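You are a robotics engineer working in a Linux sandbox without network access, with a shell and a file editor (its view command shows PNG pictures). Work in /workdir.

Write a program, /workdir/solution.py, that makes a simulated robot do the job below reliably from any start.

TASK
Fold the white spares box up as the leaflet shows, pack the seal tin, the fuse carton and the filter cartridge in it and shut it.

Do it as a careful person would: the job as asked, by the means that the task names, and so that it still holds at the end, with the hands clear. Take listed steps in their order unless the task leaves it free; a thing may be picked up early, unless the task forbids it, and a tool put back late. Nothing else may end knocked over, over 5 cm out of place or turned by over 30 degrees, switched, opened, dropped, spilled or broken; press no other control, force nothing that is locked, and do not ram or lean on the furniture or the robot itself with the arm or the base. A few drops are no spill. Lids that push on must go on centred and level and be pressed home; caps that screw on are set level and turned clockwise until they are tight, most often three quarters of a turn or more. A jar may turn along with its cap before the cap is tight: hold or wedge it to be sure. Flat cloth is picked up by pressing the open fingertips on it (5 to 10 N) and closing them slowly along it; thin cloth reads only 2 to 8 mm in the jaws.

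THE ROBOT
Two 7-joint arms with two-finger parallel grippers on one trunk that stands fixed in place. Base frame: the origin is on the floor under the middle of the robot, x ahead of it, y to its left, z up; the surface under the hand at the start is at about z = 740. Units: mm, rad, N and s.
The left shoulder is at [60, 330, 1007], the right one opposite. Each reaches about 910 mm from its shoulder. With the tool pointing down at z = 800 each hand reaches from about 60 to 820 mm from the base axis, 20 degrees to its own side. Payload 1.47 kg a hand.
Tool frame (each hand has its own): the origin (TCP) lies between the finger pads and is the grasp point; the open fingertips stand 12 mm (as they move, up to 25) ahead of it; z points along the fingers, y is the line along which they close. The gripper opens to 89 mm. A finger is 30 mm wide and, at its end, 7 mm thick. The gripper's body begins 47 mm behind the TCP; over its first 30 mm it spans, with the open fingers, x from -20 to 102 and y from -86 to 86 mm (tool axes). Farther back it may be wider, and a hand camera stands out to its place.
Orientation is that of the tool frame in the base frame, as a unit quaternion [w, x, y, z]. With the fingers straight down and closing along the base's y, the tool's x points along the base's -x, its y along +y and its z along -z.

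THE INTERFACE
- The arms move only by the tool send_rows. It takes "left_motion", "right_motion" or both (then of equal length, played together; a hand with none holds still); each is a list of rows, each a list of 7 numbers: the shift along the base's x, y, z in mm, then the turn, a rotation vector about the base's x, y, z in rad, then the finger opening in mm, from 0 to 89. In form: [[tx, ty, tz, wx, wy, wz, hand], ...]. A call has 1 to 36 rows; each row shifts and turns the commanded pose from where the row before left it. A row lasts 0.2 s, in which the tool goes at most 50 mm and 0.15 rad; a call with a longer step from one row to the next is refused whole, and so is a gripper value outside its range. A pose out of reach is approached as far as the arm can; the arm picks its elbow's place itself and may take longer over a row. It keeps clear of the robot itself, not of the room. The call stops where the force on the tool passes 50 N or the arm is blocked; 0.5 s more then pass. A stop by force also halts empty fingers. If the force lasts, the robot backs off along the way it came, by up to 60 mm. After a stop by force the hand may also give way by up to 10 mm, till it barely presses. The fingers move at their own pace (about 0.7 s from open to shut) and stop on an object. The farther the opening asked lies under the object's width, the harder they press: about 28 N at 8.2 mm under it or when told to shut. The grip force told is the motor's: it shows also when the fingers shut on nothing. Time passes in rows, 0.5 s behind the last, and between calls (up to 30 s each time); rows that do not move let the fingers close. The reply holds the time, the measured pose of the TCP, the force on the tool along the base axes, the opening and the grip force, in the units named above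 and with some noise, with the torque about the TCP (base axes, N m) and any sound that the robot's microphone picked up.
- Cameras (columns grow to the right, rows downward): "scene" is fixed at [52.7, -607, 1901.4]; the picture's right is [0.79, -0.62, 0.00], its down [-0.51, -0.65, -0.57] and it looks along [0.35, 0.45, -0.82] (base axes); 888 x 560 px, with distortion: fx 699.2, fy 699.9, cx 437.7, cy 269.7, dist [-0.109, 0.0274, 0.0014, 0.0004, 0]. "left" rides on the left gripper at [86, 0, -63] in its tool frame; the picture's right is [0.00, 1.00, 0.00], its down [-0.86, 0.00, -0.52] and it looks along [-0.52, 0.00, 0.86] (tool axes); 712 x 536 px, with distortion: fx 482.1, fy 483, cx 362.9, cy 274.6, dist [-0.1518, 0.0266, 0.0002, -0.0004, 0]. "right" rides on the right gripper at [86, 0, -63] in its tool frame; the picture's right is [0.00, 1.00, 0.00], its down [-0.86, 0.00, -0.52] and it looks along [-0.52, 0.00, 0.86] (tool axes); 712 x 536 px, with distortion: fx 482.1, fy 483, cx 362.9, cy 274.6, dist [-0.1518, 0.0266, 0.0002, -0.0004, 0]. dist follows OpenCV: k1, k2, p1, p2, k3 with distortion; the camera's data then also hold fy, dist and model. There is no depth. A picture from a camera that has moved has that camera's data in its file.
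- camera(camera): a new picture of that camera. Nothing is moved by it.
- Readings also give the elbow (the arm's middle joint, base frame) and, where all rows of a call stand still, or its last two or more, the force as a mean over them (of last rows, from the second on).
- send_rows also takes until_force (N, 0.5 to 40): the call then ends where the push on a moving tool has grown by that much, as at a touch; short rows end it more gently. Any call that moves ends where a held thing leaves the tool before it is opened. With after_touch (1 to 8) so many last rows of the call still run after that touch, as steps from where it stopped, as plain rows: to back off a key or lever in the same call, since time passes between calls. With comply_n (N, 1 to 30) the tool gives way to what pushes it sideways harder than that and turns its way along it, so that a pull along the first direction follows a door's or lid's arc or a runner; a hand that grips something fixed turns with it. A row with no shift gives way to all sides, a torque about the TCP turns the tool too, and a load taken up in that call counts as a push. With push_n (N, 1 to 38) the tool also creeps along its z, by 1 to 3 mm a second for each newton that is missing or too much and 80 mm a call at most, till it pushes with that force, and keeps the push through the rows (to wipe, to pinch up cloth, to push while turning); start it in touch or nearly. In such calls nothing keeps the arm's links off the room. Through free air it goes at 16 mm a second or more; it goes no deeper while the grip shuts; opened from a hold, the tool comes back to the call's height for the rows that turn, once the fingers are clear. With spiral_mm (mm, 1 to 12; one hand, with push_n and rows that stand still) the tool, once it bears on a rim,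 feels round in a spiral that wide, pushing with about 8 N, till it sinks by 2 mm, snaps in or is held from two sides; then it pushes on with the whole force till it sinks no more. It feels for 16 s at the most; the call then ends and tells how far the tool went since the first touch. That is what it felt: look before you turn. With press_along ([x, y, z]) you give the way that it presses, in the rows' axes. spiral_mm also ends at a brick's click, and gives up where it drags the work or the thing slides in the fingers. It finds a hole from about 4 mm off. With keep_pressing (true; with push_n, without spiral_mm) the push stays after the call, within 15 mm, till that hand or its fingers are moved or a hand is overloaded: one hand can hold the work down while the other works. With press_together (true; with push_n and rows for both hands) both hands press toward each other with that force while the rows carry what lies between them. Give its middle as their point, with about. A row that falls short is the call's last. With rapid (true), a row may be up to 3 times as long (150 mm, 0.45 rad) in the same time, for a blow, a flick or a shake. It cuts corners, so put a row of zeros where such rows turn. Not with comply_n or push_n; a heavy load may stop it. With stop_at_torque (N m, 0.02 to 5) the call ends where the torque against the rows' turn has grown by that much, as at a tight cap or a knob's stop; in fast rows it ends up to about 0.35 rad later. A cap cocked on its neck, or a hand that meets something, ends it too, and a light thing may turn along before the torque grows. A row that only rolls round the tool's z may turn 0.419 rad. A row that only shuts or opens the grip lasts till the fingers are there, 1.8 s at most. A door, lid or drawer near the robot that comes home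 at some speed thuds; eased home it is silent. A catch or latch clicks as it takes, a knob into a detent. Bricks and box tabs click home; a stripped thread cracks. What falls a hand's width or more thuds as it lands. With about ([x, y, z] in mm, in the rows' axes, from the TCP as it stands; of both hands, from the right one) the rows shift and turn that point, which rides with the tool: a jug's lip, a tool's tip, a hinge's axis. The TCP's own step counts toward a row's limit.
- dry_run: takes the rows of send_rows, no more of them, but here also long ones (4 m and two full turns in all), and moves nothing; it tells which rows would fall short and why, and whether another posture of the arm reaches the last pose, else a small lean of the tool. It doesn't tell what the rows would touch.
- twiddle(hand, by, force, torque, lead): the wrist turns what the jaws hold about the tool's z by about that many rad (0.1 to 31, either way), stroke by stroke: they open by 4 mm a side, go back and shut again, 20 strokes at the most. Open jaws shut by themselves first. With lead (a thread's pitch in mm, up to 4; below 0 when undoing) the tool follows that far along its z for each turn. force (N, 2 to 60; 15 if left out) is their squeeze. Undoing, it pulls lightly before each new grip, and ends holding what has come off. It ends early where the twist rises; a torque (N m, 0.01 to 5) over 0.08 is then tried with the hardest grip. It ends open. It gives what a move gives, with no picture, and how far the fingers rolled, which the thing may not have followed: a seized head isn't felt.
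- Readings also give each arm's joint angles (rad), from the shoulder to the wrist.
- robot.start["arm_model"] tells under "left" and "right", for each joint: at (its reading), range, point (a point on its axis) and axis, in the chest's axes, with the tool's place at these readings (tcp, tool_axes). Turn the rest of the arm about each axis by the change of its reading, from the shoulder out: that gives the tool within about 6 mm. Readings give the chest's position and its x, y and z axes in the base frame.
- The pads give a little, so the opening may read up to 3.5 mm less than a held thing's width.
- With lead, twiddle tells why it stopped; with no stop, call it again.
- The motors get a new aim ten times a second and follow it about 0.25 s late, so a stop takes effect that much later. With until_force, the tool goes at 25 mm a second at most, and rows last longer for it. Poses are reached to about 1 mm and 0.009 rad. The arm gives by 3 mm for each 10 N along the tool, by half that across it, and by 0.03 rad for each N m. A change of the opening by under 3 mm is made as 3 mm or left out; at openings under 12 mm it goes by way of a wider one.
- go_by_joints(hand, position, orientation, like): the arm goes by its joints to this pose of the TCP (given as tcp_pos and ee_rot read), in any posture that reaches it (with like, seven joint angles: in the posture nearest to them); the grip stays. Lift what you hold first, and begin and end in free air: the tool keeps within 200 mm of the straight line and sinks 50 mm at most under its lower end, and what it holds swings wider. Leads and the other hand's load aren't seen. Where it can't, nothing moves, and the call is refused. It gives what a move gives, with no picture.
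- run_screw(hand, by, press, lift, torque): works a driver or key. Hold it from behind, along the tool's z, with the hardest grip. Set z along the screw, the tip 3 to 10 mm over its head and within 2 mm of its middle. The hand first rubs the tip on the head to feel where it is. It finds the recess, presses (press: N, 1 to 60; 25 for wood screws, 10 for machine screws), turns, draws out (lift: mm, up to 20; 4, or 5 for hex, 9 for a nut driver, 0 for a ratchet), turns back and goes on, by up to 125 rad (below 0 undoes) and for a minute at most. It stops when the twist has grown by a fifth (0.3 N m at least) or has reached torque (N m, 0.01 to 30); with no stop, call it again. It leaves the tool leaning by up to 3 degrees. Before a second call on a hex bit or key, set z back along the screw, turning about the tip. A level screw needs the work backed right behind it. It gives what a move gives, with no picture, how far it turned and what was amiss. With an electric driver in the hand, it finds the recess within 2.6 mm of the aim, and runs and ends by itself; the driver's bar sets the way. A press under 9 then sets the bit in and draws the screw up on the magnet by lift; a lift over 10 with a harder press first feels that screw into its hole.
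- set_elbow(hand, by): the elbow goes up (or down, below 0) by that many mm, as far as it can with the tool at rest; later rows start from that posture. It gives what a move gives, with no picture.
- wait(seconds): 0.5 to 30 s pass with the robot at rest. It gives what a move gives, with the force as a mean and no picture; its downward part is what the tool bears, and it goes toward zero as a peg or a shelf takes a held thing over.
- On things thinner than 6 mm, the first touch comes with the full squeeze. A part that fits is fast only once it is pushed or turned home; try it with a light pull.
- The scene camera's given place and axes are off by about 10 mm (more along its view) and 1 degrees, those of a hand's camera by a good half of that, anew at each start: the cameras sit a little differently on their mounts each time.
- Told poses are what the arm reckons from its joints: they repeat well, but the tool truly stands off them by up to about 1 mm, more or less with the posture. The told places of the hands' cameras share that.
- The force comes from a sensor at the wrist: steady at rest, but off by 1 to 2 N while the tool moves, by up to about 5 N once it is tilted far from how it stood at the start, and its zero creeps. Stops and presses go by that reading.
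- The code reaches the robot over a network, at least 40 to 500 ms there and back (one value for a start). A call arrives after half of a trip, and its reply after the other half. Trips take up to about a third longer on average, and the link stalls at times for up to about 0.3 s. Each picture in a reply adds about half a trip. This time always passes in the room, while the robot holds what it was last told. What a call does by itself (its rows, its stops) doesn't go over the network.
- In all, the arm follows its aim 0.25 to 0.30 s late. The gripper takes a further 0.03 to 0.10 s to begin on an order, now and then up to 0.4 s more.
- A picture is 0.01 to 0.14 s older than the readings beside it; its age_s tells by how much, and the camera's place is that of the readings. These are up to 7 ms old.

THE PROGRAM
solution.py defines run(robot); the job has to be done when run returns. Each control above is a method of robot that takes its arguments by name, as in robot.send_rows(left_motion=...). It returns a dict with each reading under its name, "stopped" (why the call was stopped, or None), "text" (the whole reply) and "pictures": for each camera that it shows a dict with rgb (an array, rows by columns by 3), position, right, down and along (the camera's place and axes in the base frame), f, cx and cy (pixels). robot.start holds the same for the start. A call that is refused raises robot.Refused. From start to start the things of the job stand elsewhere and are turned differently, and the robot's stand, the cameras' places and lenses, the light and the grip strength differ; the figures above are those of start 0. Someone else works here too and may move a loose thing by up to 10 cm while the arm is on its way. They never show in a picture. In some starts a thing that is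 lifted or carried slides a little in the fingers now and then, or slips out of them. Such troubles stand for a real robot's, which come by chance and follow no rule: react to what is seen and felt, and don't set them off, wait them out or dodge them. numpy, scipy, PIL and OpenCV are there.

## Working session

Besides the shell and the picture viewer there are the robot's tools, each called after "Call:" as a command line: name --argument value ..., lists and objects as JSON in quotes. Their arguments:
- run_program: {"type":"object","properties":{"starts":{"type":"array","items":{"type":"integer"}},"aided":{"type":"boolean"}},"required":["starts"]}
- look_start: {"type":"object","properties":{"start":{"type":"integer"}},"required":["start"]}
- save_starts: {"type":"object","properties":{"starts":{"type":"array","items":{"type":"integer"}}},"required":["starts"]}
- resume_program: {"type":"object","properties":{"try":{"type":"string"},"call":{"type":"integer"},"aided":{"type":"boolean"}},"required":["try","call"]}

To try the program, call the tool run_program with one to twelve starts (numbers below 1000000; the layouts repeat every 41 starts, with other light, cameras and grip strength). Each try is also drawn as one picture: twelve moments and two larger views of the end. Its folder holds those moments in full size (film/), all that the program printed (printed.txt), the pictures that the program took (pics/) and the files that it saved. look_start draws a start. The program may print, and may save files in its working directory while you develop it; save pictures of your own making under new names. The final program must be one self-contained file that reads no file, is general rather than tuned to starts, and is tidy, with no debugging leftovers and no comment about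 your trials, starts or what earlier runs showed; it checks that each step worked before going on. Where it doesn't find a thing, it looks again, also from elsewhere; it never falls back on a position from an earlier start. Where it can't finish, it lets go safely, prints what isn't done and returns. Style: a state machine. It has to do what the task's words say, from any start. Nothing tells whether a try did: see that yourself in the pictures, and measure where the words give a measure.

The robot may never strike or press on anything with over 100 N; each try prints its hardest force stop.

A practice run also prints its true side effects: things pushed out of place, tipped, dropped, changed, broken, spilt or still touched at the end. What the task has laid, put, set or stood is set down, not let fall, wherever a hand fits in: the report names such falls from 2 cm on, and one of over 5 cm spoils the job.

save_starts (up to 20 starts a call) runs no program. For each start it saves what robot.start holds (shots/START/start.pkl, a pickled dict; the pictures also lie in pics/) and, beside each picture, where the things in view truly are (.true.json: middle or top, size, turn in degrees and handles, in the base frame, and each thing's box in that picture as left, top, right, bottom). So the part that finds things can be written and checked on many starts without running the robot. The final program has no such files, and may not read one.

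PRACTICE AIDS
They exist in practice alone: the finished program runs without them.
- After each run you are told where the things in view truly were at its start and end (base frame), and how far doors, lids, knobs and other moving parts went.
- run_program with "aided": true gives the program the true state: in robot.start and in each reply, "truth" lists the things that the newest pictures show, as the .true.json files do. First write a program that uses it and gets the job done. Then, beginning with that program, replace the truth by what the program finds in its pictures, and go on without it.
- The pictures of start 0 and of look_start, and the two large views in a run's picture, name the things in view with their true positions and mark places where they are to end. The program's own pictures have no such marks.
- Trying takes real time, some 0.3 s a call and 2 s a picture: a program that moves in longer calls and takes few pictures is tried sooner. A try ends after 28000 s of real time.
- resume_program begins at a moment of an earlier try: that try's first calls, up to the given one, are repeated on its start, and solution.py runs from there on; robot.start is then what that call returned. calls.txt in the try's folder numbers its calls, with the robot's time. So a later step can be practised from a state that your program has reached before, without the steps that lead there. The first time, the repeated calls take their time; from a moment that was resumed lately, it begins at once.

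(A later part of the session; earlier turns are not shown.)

```bash
cd /workdir; cat src/e_lid.py; cat src/c_room.py
```

```text
# ---------------------------------------------------------------- the lid
# The tray stands with its lid to the robot's left. The right hand holds it, the left one works the lid.

def wing(box, side):
    return Flap(box.at(191, side * 75), box.L * side, 43.5, box.A)


def tuck(box):
    return Flap(box.at(237, 0), box.A, 42, -box.L)


def over_lid(box):
    """Where the right hand holds while the wings and the tuck are creased."""
    return over_hold(box.at(135, 0), -box.A, 30, -box.A, 56)


def crease_tuck(arms, box):
    """Creases the tuck only so far that it clears the table and still glides into the box."""
    lift_flap(arms, 'left', tuck(box))
    fold_over(arms, 'left', tuck(box), 100)
    arms.go('left', tuck(box).pad(30, 45, 15, 45), tuck(box).pad(32, 70, 15, 45), step=14)


def on_front_wall(box, z, g, l=0):
    return tip_at(box.at(-62.5, l, z), axes(-Z, -box.L), g)


def pinch_front(arms, box, l=0):
    arms.go('right', on_front_wall(box, 31, 32, l=l), step=12)
    arms.go('right', on_front_wall(box, 31, 0, l=l), rest=3)
    if not 6 < arms.width('right') < 14:
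        raise Trouble('the front wall is not between the fingers')


def unpinch(arms):
    arms.shift('right', 0 * Z, 32, rest=1)
    arms.shift('right', Z * 40, step=20)


def on_wing(box, t, g, back=0):
    """The hand round the near wing, when lid and back wall have swung up together by t degrees."""
    swing = turn(-box.L, t)
    R = swing @ axes(leaning(box.A, 45), box.A)
    point = box.at(66.5, 0, MID) + swing @ (box.A * 108 + box.L * 75 + Z * 21)
    return tip_at(point - R[:, 2] * back, R, 3)._replace(g=g)


def swing_lid(arms, box):
    """Creases the foot of the back wall, so that the lid comes to rest off the table."""
    arms.go('left', on_wing(box, 0, 30), step=12)
    arms.go('left', on_wing(box, 0, 0), rest=3)
    if not 1.5 < arms.width('left') < 6:
        raise Trouble('the wing is not between the fingers')
    arms.go('left', *(on_wing(box, t, 0) for t in (10, 20, 30, 40, 50, 58, 64, 55, 45, 35, 27)), step=12, swing=0.1)
    arms.go('left', on_wing(box, 27, 30), rest=1)
    arms.go('left', on_wing(box, 27, 30, 60), step=15)


def stick(box, a, z, lean, g=0):
    """The leading edge of the left hand's finger that faces the front wall, at this place."""
    R = axes(leaning(box.A, lean), -box.L)
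    return tip_at(box.at(a, 0, z) + R[:, 1] * np.sign(R[:, 1] @ box.A) * 7, R, g, -box.A)


def behind_lid(box, wall, t, r, lean, g=0):
    """That fingertip on the outside of the lid, r from its crease, with back wall and lid raised to these angles."""
    a = 66.5 + 51 * cos(wall) + r * cos(t) + MID * sin(t)
    z = MID + 51 * sin(wall) + r * sin(t) - MID * cos(t)
    if t + lean < 90:
        under = 119.5 - r
        a, z = a + under * (cos(t) - sin(lean)), z + under * (sin(t) - cos(lean))
    return stick(box, a, z, lean, g)


def astride_lid(box, t, g=70):
    """One finger on the lid, the other one backing the back wall."""
    return behind_lid(box, 90, t, np.interp(t, [147, 155], [56, 62.3]) / sin(t - 90), 35, g)


def thumb(box, a, z, lean):
    """The right hand's fingers at the front, with the inner edge of their tips at this place."""
    R = axes(leaning(-box.A, lean), -box.A)
    return tip_at(box.at(a, 0, z) + R[:, 0] * 15, R, 40)


def bring_lid_over(arms, box):
    """Pushes the lid up, gets under the back wall and stands it up, then tips the lid over the tray."""
    arms.travel({'right': thumb(box, -58, 78, 25), 'left': stick(box, 268, 70, 45)}, over=190)
    hold(arms, 'right', 22)
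    rise = [(20, 24, 102), (25, 35, 100), (30, 45, 102), (38, 60, 104), (46, 75, 105), (53, 88, 106)]
    arms.go('left', stick(box, 240, 48, 45), *(behind_lid(box, *p, 45) for p in rise), step=15)
    arms.go('left', *(stick(box, a, z, 48) for a, z in [(120, 115), (126, 60), (124, 16)]), step=15)
    arms.go('left', *(stick(box, 68 + 40 * cos(t), 40 * sin(t), 48) for t in (24, 35, 50, 65, 80, 91)), step=7)
    tip = [(90, 2, 45), (94, 20, 45), (102, 40, 45), (117, 52, 42), (132, 62, 38), (147, 69, 35)]
    arms.go('left', *(behind_lid(box, 90, *p) for p in tip), step=8)
    arms.go('left', *(astride_lid(box, 147, g) for g in (0, 25, 50, 70)), step=4)


def tuck_in(arms, box):
    """Bends the tuck back and lowers the lid, until the tuck's edge is behind the front wall."""
    arms.release('right', aside=-box.A * 14)
    arms.go('right', thumb(box, -112, 78, 25), thumb(box, -112, 115, 12), step=15)
    arms.go('left', astride_lid(box, 150), astride_lid(box, 155), step=8)
    bend = [(-76, 115), (-66.5, 95), (-62, 88), (-55, 83), (-47, 80)]
    arms.go('right', *(thumb(box, *p, 12) for p in bend), step=8)
    arms.follow({'left': [astride_lid(box, t) for t in (159, 163, 167)],
                 'right': [thumb(box, *p, 12) for p in [(-47, 72), (-48, 65), (-50, 60)]]}, step=4)
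    arms.go('right', thumb(box, -62, 62, 12), thumb(box, -80, 70, 12), thumb(box, -80, 100, 12), step=10)


def press_lid(arms, box):
    """Takes the lid nearly down, and presses it flush with the front wall."""
    arms.go('left', astride_lid(box, 172), astride_lid(box, 175), step=4)
    arms.go('right', thumb(box, -42, 100, 0), thumb(box, -42, 72, 0), step=15)
    arms.lower('right', 24, 14, force=12, step=3)
    arms.shift('left', Z * 30 + box.A * 30, step=8)
    arms.shift('right', Z * 10, step=3)
    arms.follow({hand: [moved(arms.aim[hand], Z * 130 + Y * 40 * OUTWARD[hand])] for hand in HANDS}, step=25)


def shut_poses(box):
    """The poses in shutting that take the longest reach."""
    yield 'right', over_lid(box)
    yield 'right', on_front_wall(box, 70, 32, l=-55)
    yield 'right', thumb(box, -42, 100, 0)
    yield 'left', wing(box, -1).above()
    yield 'left', astride_lid(box, 167)


# ---------------------------------------------------------------- carrying and dragging

def over_spare(point, heading, width, z, g=None):
    """The hand upright, so that its tips stand z over the point once they have shut to this width."""
    return tip_at(point + Z * z, axes(-Z, turn(Z, heading) @ X), width)._replace(g=width - 9 if g is None else g)


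def finger_room(name, place, heading, others):
    """How far the open fingers round a spare stay from the points of other things."""
    inner = SPARES[name].width / 2 + 6
    fingers = np.vstack([patch(-15, 15, side * inner, side * (inner + 11), pitch=5) for side in (1, -1)])
    return gap(Place(*place.o[:2], heading).world(fingers), others)


def on_blank(hand, place, middle, z):
    """Shut fingers over the blank at `place`, set so that they stand well when it is at `middle`."""
    point = middle.o + Y * 108 * OUTWARD[hand]
    reach = (point - SHOULDER[hand]) * (1, 1, 0)
    R = axes(leaning(-unit(reach), np.interp(np.linalg.norm(reach), [540, 700], [0, 20])), reach)
    return tip_at(place.world(middle.local(point)) + Z * z, place.R @ middle.R.T @ R, 0)


def slide_blank(arms, way):
    """Presses both hands on the blank and leads it through these places."""
    middle = Place(*np.mean([numbers(way[0]), numbers(way[-1])], axis=0))
    for hand in HANDS:
        hold(arms, hand, 10)
    offset = {h: arms.aim[h].p - on_blank(h, way[0], middle, 0).p for h in HANDS}
    arms.follow({h: [moved(on_blank(h, place, middle, 0), offset[h]) for place in way[1:]] for h in HANDS},
                step=14, swing=0.08)
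    arms.release(*HANDS)


# ---------------------------------------------------------------- room on the table

# What the box and the fingers take up at the table's level, and what the hands take up above it.
BLANK = outline(FLAT, 14)[0]
TRAY = np.vstack([outline(['lid'], 14)[0], outline(['rim'], 14)[0]])
LID_ROOM = [patch(120, 225, -120, 120), patch(225, 280, -72, 72)]
FOLD_LOW = np.vstack([patch(-195, -120, -80, 80), patch(-135, 135, -142, 142), patch(-25, 25, -160, 160), *LID_ROOM])
FOLD_HIGH = patch(-200, 220, -240, 240, pitch=25)
SHUT_LOW = np.vstack([patch(-90, 120, -90, 90), patch(165, 215, -148, 148), patch(280, 305, -25, 25), *LID_ROOM])
SHUT_HIGH = np.vstack([patch(-250, 300, -190, 190, pitch=25), patch(300, 400, -110, 110, pitch=25)])
PIVOT = vec(52, 0, 0)                   # the middle of the blank


def spread(points, places):
    """Where the points of a thing lie for each (x, y, deg) of an array of places."""
    x, y, deg = np.moveaxis(np.asarray(places, float)[..., None], -2, 0)
    a, l = points[:, 0], points[:, 1]
    return np.stack([x + a * cos(deg) - l * sin(deg), y + a * sin(deg) + l * cos(deg)], axis=-1)


def numbers(place):
    return vec(*place.o[:2], place.deg)


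def gap(points, others):
    """The least distance, seen from above, between two sets of points."""
    return cKDTree(others[:, :2]).query(points[..., :2])[0].min(axis=-1)


def in_way(points, spares, margin=8):
    """For each spare, whether it lies among the points."""
    return np.array([np.linalg.norm(points - place.o[:2], axis=-1).min(axis=-1)
                     < np.linalg.norm(SPARES[name].body, axis=1).max() + margin for name, place in spares.items()])


class Room:
    """A map of the table top, which tells how far it is to the things that have to be left alone."""

    PITCH = 4

    def __init__(self, views, box):
        self.level = grid(vec(560, 0, TABLE), 720, self.PITCH)
        self.open = np.any([wooden(view.colours(self.level)) for view in views], axis=0)
        self.edge = self.level[np.argmax(self.open.sum(axis=1) * self.PITCH > 250), 0, 0]
        half = [vec(a, l, 0) for part in FLAT for a, l in HALF_OUTLINE[part][1]]
        corners = self.cells(box.world(np.vstack([half, half[::-1] * vec(1, -1, 1)])))
        blank = cv2.fillPoly(np.zeros(self.open.shape, np.uint8), [corners[:, ::-1].astype(np.int32)], 1)
        self.open |= cv2.dilate(blank, np.ones((3, 3), np.uint8)) > 0
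        self.to_any = self.to_tall = None

    def cells(self, points):
        return np.rint((points[..., :2] - self.level[0, 0, :2]) / self.PITCH).astype(int).clip(0, len(self.level) - 1)

    def read(self, chart, points):
        cells = self.cells(points)
        return chart[cells[..., 0], cells[..., 1]]

    def on_table(self, place):
        return np.mean(self.read(self.open, place.world(circle(45)))) > 0.4

    def measure(self, spares):
        """Sorts what else stands on the table: small things are taken to be low, all others to be tall."""
        ahead = self.level[..., 0]
        free = self.open | ((ahead > 185) & (ahead < self.edge + 12))
        for place in spares.values():
            free |= np.linalg.norm(self.level - place.o, axis=-1) < 42
        _, labels, stats, _ = cv2.connectedComponentsWithStats((~free).astype(np.uint8))
        area = stats[labels, cv2.CC_STAT_AREA] * self.PITCH ** 2 * ~free
        self.to_any, self.to_tall = (
            self.PITCH * (distance_transform_edt(area <= least) - distance_transform_edt(area > least))
            for least in (500, 3500))

    def crowding(self, low, high=None, margin=14):
        """A cost that grows as low points come near anything, and high points near tall things."""
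        cost = beyond(margin, self.read(self.to_any, low).min(axis=-1)) ** 2
        return cost if high is None else cost + beyond(0, self.read(self.to_tall, high).min(axis=-1)) ** 2 / 25

    def _choose(self, box, ideal, inset, low, high, poses, spares, slack):
        """The best place near `ideal` for a piece of work; the present one, if it is not much worse."""
        places = np.array([numbers(box), *((x, y, ideal[2]) for x in self.edge + np.arange(90, 260, 10)
                                           for y in range(-200, 300, 10))])
        taken = spread(low, places)
        cost = self.crowding(taken, spread(high, places)) + 6 * in_way(taken, spares).sum(axis=0)
        cost += np.sum((wrap(places - ideal)[:, 2:] / 3) ** 2, axis=1)
        cost += np.sum(((places - ideal)[:, :2] / (25, 60)) ** 2, axis=1)
        cost += beyond(self.edge + inset, places[:, 0]) ** 2 / 4
        for hand, pose in poses(Place(0, 0, ideal[2])):
            cost += beyond(stretch(hand, moved(pose, places * (1, 1, 0))), 600) ** 2 / 40
        return box if cost[0] < cost.min() + slack else Place(*places[np.argmin(cost)])

    def place_to_fold(self, box, spares):
        ideal = vec(max(self.edge + 190, 440), np.clip(box.o[1], 40, 140), 0)
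        return self._choose(box, ideal, 145, FOLD_LOW, FOLD_HIGH, fold_poses, spares, 12)

    def place_to_shut(self, box):
        return self._choose(box, vec(455, 20, 90), 150, SHUT_LOW, SHUT_HIGH, shut_poses, {}, 6)

    def way(self, start, goal, shape, spares):
        """Places that lead a shape to the goal: straight there, or by way of a spot where it turns."""
        first, last = (vec(*place.world(PIVOT)[:2], place.deg) for place in (start, goal))
        last[2] = first[2] + wrap(last[2] - first[2])
        ends = [last] if abs(last[2] - first[2]) < 120 else [last, last - Z * 360 * np.sign(last[2] - first[2])]
        spots = patch(self.edge + 100, self.edge + 280, last[1] - 180, last[1] + 120, pitch=20)[:, :2]
        corners = np.array([np.linspace(first, last, 4)] + [[first, (*spot, first[2]), (*spot, end[2]), end]
                                                            for end in ends for spot in spots])
        legs = [np.linspace(corners[:, i], corners[:, i + 1], count + 1, axis=1)[:, 1:]
                for i, count in enumerate((10, 30, 10))]
        ways = np.concatenate([corners[:, :1], *legs], axis=1)
        length = np.linalg.norm(np.diff(ways, axis=1) * (1, 1, 2), axis=-1).sum(axis=1)
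        ways[..., :2] = spread(-PIVOT[None], ways)[..., 0, :]
        taken = spread(shape, ways)
        cost = (self.crowding(taken) + beyond(self.edge + 85, ways[..., 0]) ** 2).mean(axis=1) * 5 + length / 25
        cost += 6 * in_way(taken.reshape(len(ways), -1, 2), spares).sum(axis=0)
        return [Place(*place) for place in ways[np.argmin(cost)]]

    def spot_aside(self, hand, name, spares, needed):
        """The nearest place for a spare where it is out of the way and easy to take again."""
        spots = patch(self.edge + 50, self.edge + 380, -600, 600, pitch=10)[:, None, :2]
        others = np.array([place.o for other, place in spares.items() if other != name])
        cost = self.crowding(spots, margin=90) + beyond(60, gap(spots, needed)) ** 2 + beyond(95, gap(spots, others)) ** 2
        cost += beyond(np.linalg.norm(spots[:, 0] - SHOULDER[hand][:2], axis=1), 620) ** 2
        cost += np.linalg.norm(spots[:, 0] - spares[name].o[:2], axis=1) / 10
        return vec(*spots[np.argmin(cost), 0], TABLE)
```

```bash
cd /workdir; cat src/f_job.py
```

```text
# ---------------------------------------------------------------- the job

OTHER = {'left': 'right', 'right': 'left'}
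PARKED = {hand: looking_down(430, 420 * OUTWARD[hand], 460, 0, 10) for hand in HANDS}
OVERVIEW = {'left': looking_down(540, 250, 500), 'right': looking_down(540, -170, 500)}
SURVEY = {'left': [looking_down(500, 280, 420, 80, 22), looking_down(520, 90, 420, -80)],
          'right': [looking_down(470, -120, 400, -80, 26), looking_down(500, 70, 420, 80)]}
SEARCH = [('right', -40, 80), ('right', -440, -80), ('right', -260, 80), ('left', 420, 80), ('left', 140, -80)]
HAND_HIGH = np.vstack([patch(-50, 50, -86, 86, pitch=50), patch(50, 115, -20, 20, pitch=40)])
WALLS = np.vstack([patch(-57, -57, -78, 78, pitch=4), patch(62, 62, -78, 78, pitch=4),
                   patch(-57, 62, -78, -78, pitch=4), patch(-57, 62, 78, 78, pitch=4)])
Carried = namedtuple('Carried', 'hand name point heading hang')     # where from, and how far it hangs below the tips


class Job:
    """A state machine: each state is a method that names the next state."""

    # For each state: how often it may be entered, and where to go on after trouble in it.
    STATES = {
        'survey': (3, 'survey'),
        'inspect_tray': (30, 'inspect_tray'),
        'plan': (20, 'inspect_tray'),
        'make_room': (8, 'inspect_tray'),
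        'drag': (9, 'inspect_tray'),
        'raise_sides': (4, 'inspect_tray'),
        'fold_ears': (3, 'inspect_tray'),
        'raise_front': (3, 'inspect_tray'),
        'roll_front': (4, 'inspect_tray'),
        'pack': (18, 'inspect_tray'),
        'lay_flat': (5, 'inspect_tray'),
        'inspect_lid': (12, 'inspect_lid'),
        'turn_tray': (4, 'inspect_lid'),
        'crease': (3, 'inspect_lid'),
        'raise_lid': (3, 'inspect_lid'),
        'close_lid': (3, 'inspect_shut'),
        'catch_lid': (2, 'inspect_shut'),
        'tuck_lid': (5, 'inspect_shut'),
        'inspect_shut': (8, 'inspect_shut'),
    }

    def __init__(self, robot):
        self.robot, self.arms = robot, Arms(robot)
        self.lenses = {hand: Lens() for hand in HANDS}
        self.box = self.room = self.way = self.needed = self.todo = self.carried = None
        self.spares, self.askew = {}, {}
        self.fallen = {}                # for spares that have slipped: the tries left at taking them out of the tray
        self.undone = ['folding the box', 'packing the spares', 'shutting the lid']

    def run(self, state='survey'):
        visits, troubles = Counter(), Counter()
        while state != 'done':
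            visits[state] += 1
            limit, after_trouble = self.STATES[state]
            if visits[state] > limit or troubles[state] > 4:
                print('Giving up at %s.' % state)
                break
            try:
                state = getattr(self, state)()
            except (Trouble, self.robot.Refused) as trouble:
                print('Trouble in %s: %s' % (state, trouble))
                troubles[state] += 1
                self.back_off()
                state = after_trouble
        self.back_off()
        print('Not done: %s.' % ', '.join(self.undone) if self.undone else 'The box is folded, packed and shut.')

    def finished(self, step):
        self.undone = [other for other in self.undone if other != step]

    def back_off(self):
        """Sets down what is carried, lets go of all else and takes the hands clear; one that holds down goes last."""
        arms = self.arms

        def let_go(hand):
            if hand in arms.strain:
                arms.release(hand)
            elif arms.width(hand) > arms.aim[hand].g + 2:
                arms.shift(hand, 0 * Z, min(89, arms.width(hand) + 20), rest=2)
            arms.shift(hand, Z * beyond(TABLE + 75, tip_of(arms.aim[hand])[2]), step=15)

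        steps = [self.put_back, *(partial(let_go, hand) for hand in sorted(HANDS, key=arms.strain.__contains__)),
                 lambda: arms.travel(PARKED, over=200), *(partial(arms.settle, h, PARKED[h]) for h in HANDS)]
        for step in steps:
            for hand in HANDS:
                arms.sync(hand)
            with suppress(Trouble, self.robot.Refused):
                step()

    # ---- looking

    def view(self, hand):
        return View(self.robot.camera(camera=hand)['pictures'][hand], self.lenses[hand])

    def look(self, goals, over=130):
        """Takes both hands to these poses, with the arms well set, and gives their views."""
        self.arms.travel(goals, over)
        for hand in HANDS:
            self.arms.settle(hand, goals[hand])
        return [self.view(hand) for hand in HANDS]

    def watching(self, hand, aside, eye=35, target=35):
        """A look at the box from this hand's side, or from as near to there as the arm reaches with ease."""
        wish = np.maximum(self.box.at(eye, 0, 450) + Y * aside * OUTWARD[hand], (380, -np.inf, 0))
        easy = vec(400, 200 * OUTWARD[hand], wish[2])
        poses = [looking(point, self.box.at(target, 0)) for point in np.linspace(wish, easy, 21)]
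        return min(poses, key=lambda pose: beyond(stretch(hand, pose), 590))

    def locate(self, sure, maybe, aside, eye, target):
        """Finds the box by a part that is sure to show; gives both hands' views and which other parts show too."""
        for goals, half in (({h: self.watching(h, aside, eye, target) for h in HANDS}, 140), (OVERVIEW, 280)):
            views = self.look(goals)
            box = fit_box(views, [sure], self.box, (14, 7, 3))
            if showing(views, sure, box) < 0.7:
                box = match_box(views, [sure], self.box.o, half, self.box.deg + np.arange(-48, 49, 3))
                box = fit_box(views, [sure], box, (14, 7, 3))
            if showing(views, sure, box) < 0.7:
                continue
            parts = [part for part in maybe if showing(views, part, box) > 0.6]
            expected, self.box = self.box, fit_box(views, [sure, *parts], box, (4, 3))
            if goals is OVERVIEW or np.linalg.norm(self.box.o - expected.o) > 40:
                raise Trouble('the box is not where it was left')
            return views, parts
        raise Trouble('the box is not to be seen')

    def confirm(self, parts, hands=HANDS):
        if any(shifted(self.view(hand), parts, self.box) for hand in hands):
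            raise Trouble('the box has moved')

    def spot(self, name, views, middle=vec(520, 0, 0), half=560, floor=0):
        """Notes where a spare shows best in these views; tells whether it does. A fallen one may lie any way up."""
        spare, fallen = SPARES[name], name in self.fallen
        limit = 1.3 if spare.round else 2.2
        looks = [spare, UPTURNED[name]] if fallen and name in UPTURNED else [spare]
        found = [(misfit, place) for view in views for look in looks for misfit, place in view.spares(look, middle, half, floor)
                 if misfit < limit + 3.5 * fallen and self.room.on_table(place)]
        if found:
            misfit, self.spares[name] = min(found, key=lambda item: item[0])
            self.askew[name] = misfit > limit
        return bool(found)

    def search(self, names):
        """Looks from one place after another until all these spares are found."""
        for hand, y, heading in SEARCH:
            if not names:
                return
            self.arms.travel({hand: looking_down(self.room.edge + 190, y, 410, heading, 27),
                              OTHER[hand]: PARKED[OTHER[hand]]}, over=250)
            views = [self.view(hand)]
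            names = [name for name in SPARES if not self.spot(name, views) and name in names]
        if names:
            raise Trouble('not to be seen: ' + ', '.join(names))

    def revisit(self, name, hand, floor=0):
        """Checks a spare's place, and searches if it is gone. Under glare only a little of its colour shows."""
        place, views = self.spares[name], []
        for camera in (hand, OTHER[hand]):
            views.append(self.view(camera))
            if self.spot(name, views[-1:], place.o, 130, floor):
                return True
        if coloured(views, SPARES[name], place.world(SPARES[name].body) + Z * 20) > 0.08:
            return True
        self.search([name])
        return False

    # ---- handling the spares

    def points_of(self, names):
        return np.vstack([self.spares[name].world(SPARES[name].body) for name in names])

    def grip_for(self, name):
        """The best hand and heading to take a spare with, and the room that the fingers have then."""
        spare, place = SPARES[name], self.spares[name]
        others = self.points_of([other for other in SPARES if other != name])
        if 'folding the box' not in self.undone:
            others = np.vstack([others, self.box.world(WALLS)])
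        choices = []
        for hand in HANDS:
            for heading in range(-90, 91, 10) if spare.round else wrap(place.deg + vec(90, -90)):
                room = finger_room(name, place, heading, others)
                cost = beyond(10, room) ** 2 + (heading / 45) ** 2 + beyond(abs(heading), 130)
                cost += 10 * self.room.crowding(place.o[None], Place(*place.o[:2], heading).world(HAND_HIGH))
                reach = stretch(hand, over_spare(place.o, heading, spare.width, 75))
                cost += beyond(reach, 620) ** 2 + 50 * ((place.o[1] - self.box.o[1] - 80) * OUTWARD[hand] < 0)
                choices.append((cost, hand, heading, room))
        return min(choices)[1:]

    def first_to_take(self, name):
        """This spare, or else the neighbour that leaves the fingers no room at it."""
        if self.grip_for(name)[2] > 2:
            return name
        others = [other for other in SPARES if other != name and not self.packed(other)]
        return min(others, key=lambda other: gap(self.points_of([name]), self.points_of([other])), default=name)

    def take(self, name):
        """Looks at a spare from close by and grips it. Tells whether it was still there."""
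        arms, width, place = self.arms, SPARES[name].width, self.spares[name]
        hand, heading, _ = self.grip_for(name)
        arms.travel({hand: over_spare(place.o, heading, width, 75, width + 24),
                     OTHER[hand]: self.watching(OTHER[hand], 280)}, over=100)
        if not self.revisit(name, hand) or np.linalg.norm(self.spares[name].o - place.o) > 12:
            return False
        heading += 0 if SPARES[name].round else wrap(2 * (self.spares[name].deg - place.deg)) / 2
        point = self.spares[name].o
        top, highest, slack = (57, 30, 9) if name in self.fallen else (27, 12, 4.5)
        arms.go(hand, *(over_spare(point, heading, width, z, width + 12) for z in (70, top)), step=20)
        hang = top - arms.lower(hand, top - 7, top - 10, force=3, step=4)
        if hang > highest:
            raise Trouble('the fingers came down on something')
        arms.shift(hand, 0 * Z, width - 9, rest=3)
        if not -4.5 < arms.width(hand) - width < slack:
            raise Trouble('the %s is not between the fingers' % name)
        self.carried = Carried(hand, name, point, heading, max(7, hang))
        return True

    def carry(self, *stations):
        """Takes the spare through these (point, heading, height of its underside)."""
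        hand, name, _, _, hang = self.carried
        width = SPARES[name].width
        why, _ = self.arms.send({hand: [over_spare(point, heading, width, z + hang) for point, heading, z in stations]},
                                step=24, swing=0.12)
        if why:
            self.arms.shift(hand, 0 * Z, rest=1)
        if self.arms.width(hand) < width - 6:
            self.carried, self.fallen[name] = None, 4
            self.spares[name] = Place(*self.arms.pose(hand).p[:2], self.spares[name].deg)
            raise Trouble('the %s slipped out of the fingers' % name)
        if why:
            raise Trouble('the arm was stopped ' + why)

    def set_down(self, point, heading):
        """Lowers the spare until it stands, and lets go."""
        arms, (hand, name, _, _, hang) = self.arms, self.carried
        width = SPARES[name].width
        self.carry((point, heading, 40))
        if arms.lower(hand, 38 + hang, 33, force=2.5, step=2.5) < 23:
            raise Trouble('the %s came down on something' % name)
        arms.shift(hand, 0 * Z, width + 7, rest=2)
        self.carried, self.spares[name] = None, Place(*point[:2], heading + 90)
        self.fallen.pop(name, None)
        arms.go(hand, over_spare(point, heading, width, 60, width + 7), over_spare(point, heading, width, 90, 89), step=20)

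    def put_back(self):
        if self.carried:
            hand, _, point, heading, _ = self.carried
            self.carry((vec(*self.arms.aim[hand].p[:2], TABLE), heading, 64), (point, heading, 64))
            self.set_down(point, heading)

    def packed(self, name):
        a, l, _ = self.box.local(self.points_of([name])).T
        return a.min() > -52 and a.max() < 60 and abs(l).max() < 72

    def spot_in_tray(self, name):
        """The spare's own place in the tray, or the nearest one that is still free, and the hand's heading there."""
        spare = SPARES[name]
        others = [other for other in SPARES if other != name]
        others = np.vstack([WALLS, self.box.local(self.points_of(others))])
        spots = np.vstack([[*spare.spot, 0], patch(-30, 38, -48, 48, pitch=4)])
        fingers = patch(-15, 15, -spare.width / 2 - 14, spare.width / 2 + 14, pitch=5)
        choices = []
        for deg in (0, -30, 30, -60, 60, 90):
            room = gap(spots[:, None] + np.vstack([spare.body @ turn(Z, 90).T, fingers]) @ turn(Z, deg).T, others)
            cost = np.linalg.norm(spots - spots[0], axis=1) + 30 * beyond(4, room) + abs(deg) / 3
            choices.append((cost.min(), deg, np.argmin(cost)))
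        _, deg, best = min(choices)
        return self.box.world(spots[best]), wrap(2 * (self.box.deg + deg)) / 2

    # ---- the states

    def survey(self):
        """Finds the blank, the spares and the free table, and learns how the cameras sit."""
        arms = self.arms
        arms.follow({hand: [Pose(vec(400, 260 * OUTWARD[hand], 1130), arms.aim[hand].R, 89)] for hand in HANDS})
        for hand in HANDS:
            arms.settle(hand, OVERVIEW[hand])
        views = [self.view(hand) for hand in HANDS]
        for hand in HANDS:
            for pose in SURVEY[hand]:
                arms.travel({hand: pose, OTHER[hand]: PARKED[OTHER[hand]]}, over=300)
                views.append(self.view(hand))
        box = match_box(views, FLAT, vec(540, 60, TABLE), 300, range(-180, 180, 4))
        self.box = fit_box(views, FLAT, box, (14, 7, 5, 4, 3), list(self.lenses.values()))
        if np.mean([showing(views, part, self.box) for part in FLAT]) < 0.6:
            raise Trouble('the blank is not to be seen')
        self.room = Room(views, self.box)
        self.search([name for name in SPARES if not self.spot(name, views)])
        self.room.measure(self.spares)
        return 'plan'

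    def inspect_tray(self):
        """Looks how far the tray has come, which checks the last step and tells the next one."""
        views, parts = self.locate('lid', ('front', 'sides', 'rim'), 125, -70, 35)
        box, across = self.box, {-1: views[:1], 1: views[1:]}
        for name, place in list(self.spares.items()):
            self.spot(name, views, place.o, 150)
        if bare(views, box.world(patch(-138, -130, -60, 60))) < 0.3:
            self.todo = [side for side in (-1, 1) if bare(views, box.world(patch(-40, 40, side * 104, side * 122))) < 0.8]
            if self.todo:
                return 'plan' if len(self.todo) == 2 else 'raise_sides'
            self.todo = [(side, end) for side in (1, -1) for end in (-1, 1)
                         if bare(across[side], box.world(patch(end * 96, end * 106, side * 85, side * 85, 30, 2))) < 0.6]
            return 'fold_ears' if self.todo else 'raise_front'
        rolled = 'rim' in parts and bare(views, box.world(patch(-110, -90, -60, 60))) > 0.8
        if not rolled or 'click' not in self.arms.heard:
            return 'roll_front'
        self.finished('folding the box')
        return 'pack'

    def plan(self):
        """Decides whether the blank can be folded where it lies, and what is in the way."""
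        goal = self.room.place_to_fold(self.box, self.spares)
        self.way = [] if goal is self.box else self.room.way(self.box, goal, BLANK, self.spares)
        self.needed = np.vstack([goal.world(FOLD_LOW), *(place.world(BLANK) for place in self.way)])
        self.todo = [name for name, hit in zip(self.spares, in_way(self.needed[:, :2], self.spares)) if hit]
        if self.todo:
            return 'make_room'
        self.todo = [-1, 1]
        return 'drag' if self.way else 'raise_sides'

    def make_room(self):
        name = self.first_to_take(self.todo[0])
        if self.take(name):
            hand, _, point, heading, _ = self.carried
            aside = self.room.spot_aside(hand, name, self.spares, self.needed)
            self.carry((point, heading, 40), (aside, heading, 40))
            self.set_down(aside, heading)
        return 'inspect_tray'

    def drag(self):
        """Slides the blank along its way, as far as the wrists can turn with it."""
        way = list(takewhile(lambda place: abs(place.deg - self.way[0].deg) < 62, self.way))
        way = way[:1] + way[:0:-3][::-1]
        middle = Place(*np.mean([numbers(way[0]), numbers(way[-1])], axis=0))
        self.arms.travel({hand: on_blank(hand, way[0], middle, 25) for hand in HANDS}, over=130)
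        self.confirm(FLAT)
        slide_blank(self.arms, way)
        self.box = Place(*way[-1].o[:2], wrap(way[-1].deg))
        return 'inspect_tray'

    def raise_sides(self):
        for side in self.todo:
            hand, holder = HAND_AT[side], HAND_AT[-side]
            self.arms.travel({hand: side_wall(self.box, side).above(), holder: over_base(self.box, side)})
            self.confirm(('front', 'lid'))
            hold(self.arms, holder, 26)
            stand_up(self.arms, hand, side_wall(self.box, side), 156)
        return 'inspect_tray'

    def fold_ears(self):
        arms, box = self.arms, self.box
        for side, ears in groupby(self.todo, key=lambda ear: ear[0]):
            hand, holder, ends = HAND_AT[side], HAND_AT[-side], [end for _, end in ears]
            arms.travel({hand: over_ear(box, side, ends[0]), holder: over_base(box, side)})
            self.confirm(('front', 'lid'))
            hold(arms, holder, 26)
            for end in ends:
                arms.travel({hand: over_ear(box, side, end)}, over=75)
                fold_ear(arms, box, side, end)
            straighten(arms, box, side)
        return 'inspect_tray'

    def raise_front(self):
        self.arms.travel({'right': inner_wall(self.box).above(), 'left': behind_front(self.box)})
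        self.confirm(('front', 'lid'))
        hold(self.arms, 'left', 28)
        crease_front(self.arms, self.box)
        return 'inspect_tray'

    def roll_front(self):
        arms, box = self.arms, self.box
        arms.travel({'right': before_front(box), 'left': on_back_ears(box, 80, 89)}, over=120)
        self.confirm(('lid',), ['left'])
        hold_sides(arms, box)
        roll_inner_wall(arms, box)
        press_tabs(arms, box)
        return 'inspect_tray'

    def pack(self):
        """Puts the next spare in its place. One that fell into the tray stays there only if it cannot be taken."""
        loose = [name for name, tries in self.fallen.items() if tries > 0 and self.grip_for(name)[2] > 2]
        loose += [name for name in SPARES if not self.packed(name)]
        if not loose:
            self.finished('packing the spares')
            return 'turn_tray'
        name = self.todo = self.first_to_take(loose[0])
        if name in self.fallen:
            self.fallen[name] -= 1
            if self.askew.get(name):
                return 'lay_flat'
        if self.take(name):
            hand, _, point, heading, _ = self.carried
            (spot, turned), way = self.spot_in_tray(name), self.box.o - point
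            before = point + unit(way) * beyond(np.linalg.norm(way), 150)
            self.carry((point, heading, 40), (before, heading, 40), (before, heading, 64), (spot, turned, 64))
            self.confirm(('lid',), [OTHER[hand]])
            self.set_down(spot, turned)
            self.revisit(name, hand, CARD)
        return 'pack'

    def lay_flat(self):
        """Takes a spare that has fallen askew to a free place, and lets go of it aslant, so that it settles flat."""
        arms, name = self.arms, self.todo
        if self.take(name):
            hand, _, point, heading, _ = self.carried
            aside = self.room.spot_aside(hand, name, self.spares, self.box.world(FOLD_LOW))
            self.carry((point, heading, 64), (aside, heading, 64), (aside, heading, 40))
            held = arms.aim[hand]
            arms.go(hand, tip_at(tip_of(held), held.R @ turn(Y, 36), held.g))
            arms.lower(hand, 65, 20, force=2.5, step=2.5)
            self.carried, self.spares[name], self.askew[name] = None, Place(*aside[:2], heading + 90), False
            arms.shift(hand, 0 * Z, SPARES[name].width + 20, rest=3)
            arms.shift(hand, Z * 70, step=15)
        return 'inspect_tray'

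    def inspect_lid(self):
        """Looks how far the lid has come, which checks the last step and tells the next one."""
        views, parts = self.locate('rim', ('lid',), 150, 85, 85)
        box = self.box
        if 'lid' in parts and self.room.place_to_shut(box) is not box:
            return 'turn_tray'
        self.todo = [side for side in (1, -1) if bare(views, box.world(patch(175, 205, side * 100, side * 112))) < 0.8]
        self.todo += [0] * int(bare(views, box.world(patch(272, 275, -45, 45))) < 0.5)
        return 'crease' if self.todo else 'raise_lid'

    def turn_tray(self):
        """Takes the tray by its front wall and swings it round, so that both hands reach its lid."""
        arms = self.arms
        way = self.room.way(self.box, self.room.place_to_shut(self.box), TRAY, {})
        arms.travel({'right': on_front_wall(self.box, 70, 32), 'left': self.watching('left', 280)}, over=100)
        self.confirm(('lid',), ['left'])
        pinch_front(arms, self.box)
        arms.go('right', *(on_front_wall(place, 31, 0) for place in way[:0:-3][::-1]), step=12, swing=0.07)
        unpinch(arms)
        self.box = way[-1]
        return 'inspect_lid'

    def crease(self):
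        """Folds the wings (sides 1 and -1) and the tuck (0) while the lid still lies flat."""
        arms, box = self.arms, self.box
        flaps = [wing(box, side) if side else tuck(box) for side in self.todo]
        arms.travel({'left': flaps[0].above(), 'right': over_lid(box)})
        hold(arms, 'right', 26)
        for side, flap in zip(self.todo, flaps):
            if flap is not flaps[0]:
                arms.travel({'left': flap.above()})
            if side:
                stand_up(arms, 'left', flap, 172)
            else:
                crease_tuck(arms, box)
        return 'inspect_lid'

    def raise_lid(self):
        arms, box = self.arms, self.box
        arms.travel({'right': on_front_wall(box, 70, 32, l=-55), 'left': on_wing(box, 0, 30, 55)}, over=100)
        pinch_front(arms, box, -55)
        swing_lid(arms, box)
        unpinch(arms)
        return 'close_lid'

    def close_lid(self):
        bring_lid_over(self.arms, self.box)
        return 'tuck_lid'

    def catch_lid(self):
        """Gets back to a lid that has stayed part of the way down."""
        astride = astride_lid(self.box, 147)
        self.arms.travel({'left': moved(astride, -astride.R[:, 2] * 50), 'right': thumb(self.box, -112, 78, 25)}, over=190)
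        self.arms.go('left', astride, step=8)
        return 'tuck_lid'

    def tuck_lid(self):
        tuck_in(self.arms, self.box)
        press_lid(self.arms, self.box)
        return 'inspect_shut'

    def inspect_shut(self):
        """A shut lid hides the spares from above, and does not hide the table before the box from behind."""
        views, _ = self.locate('rim', (), 130, -60, 0)
        box = self.box
        inside = box.world(patch(-55, 60, -70, 70, 23, 4))
        if any(coloured(views, SPARES[name], inside) > 0.025 for name in ('fuse carton', 'filter cartridge')):
            return 'close_lid'
        self.arms.travel({'left': looking(box.at(230, 0, 280), box.at(-30, 0, RIM))}, over=200)
        if bare([self.view('left')], box.world(patch(-77, -75, -60, 60, 54, 5))) < 0.5:
            return 'catch_lid'
        self.finished('shutting the lid')
        return 'done'


def run(robot):
    Job(robot).run()
```

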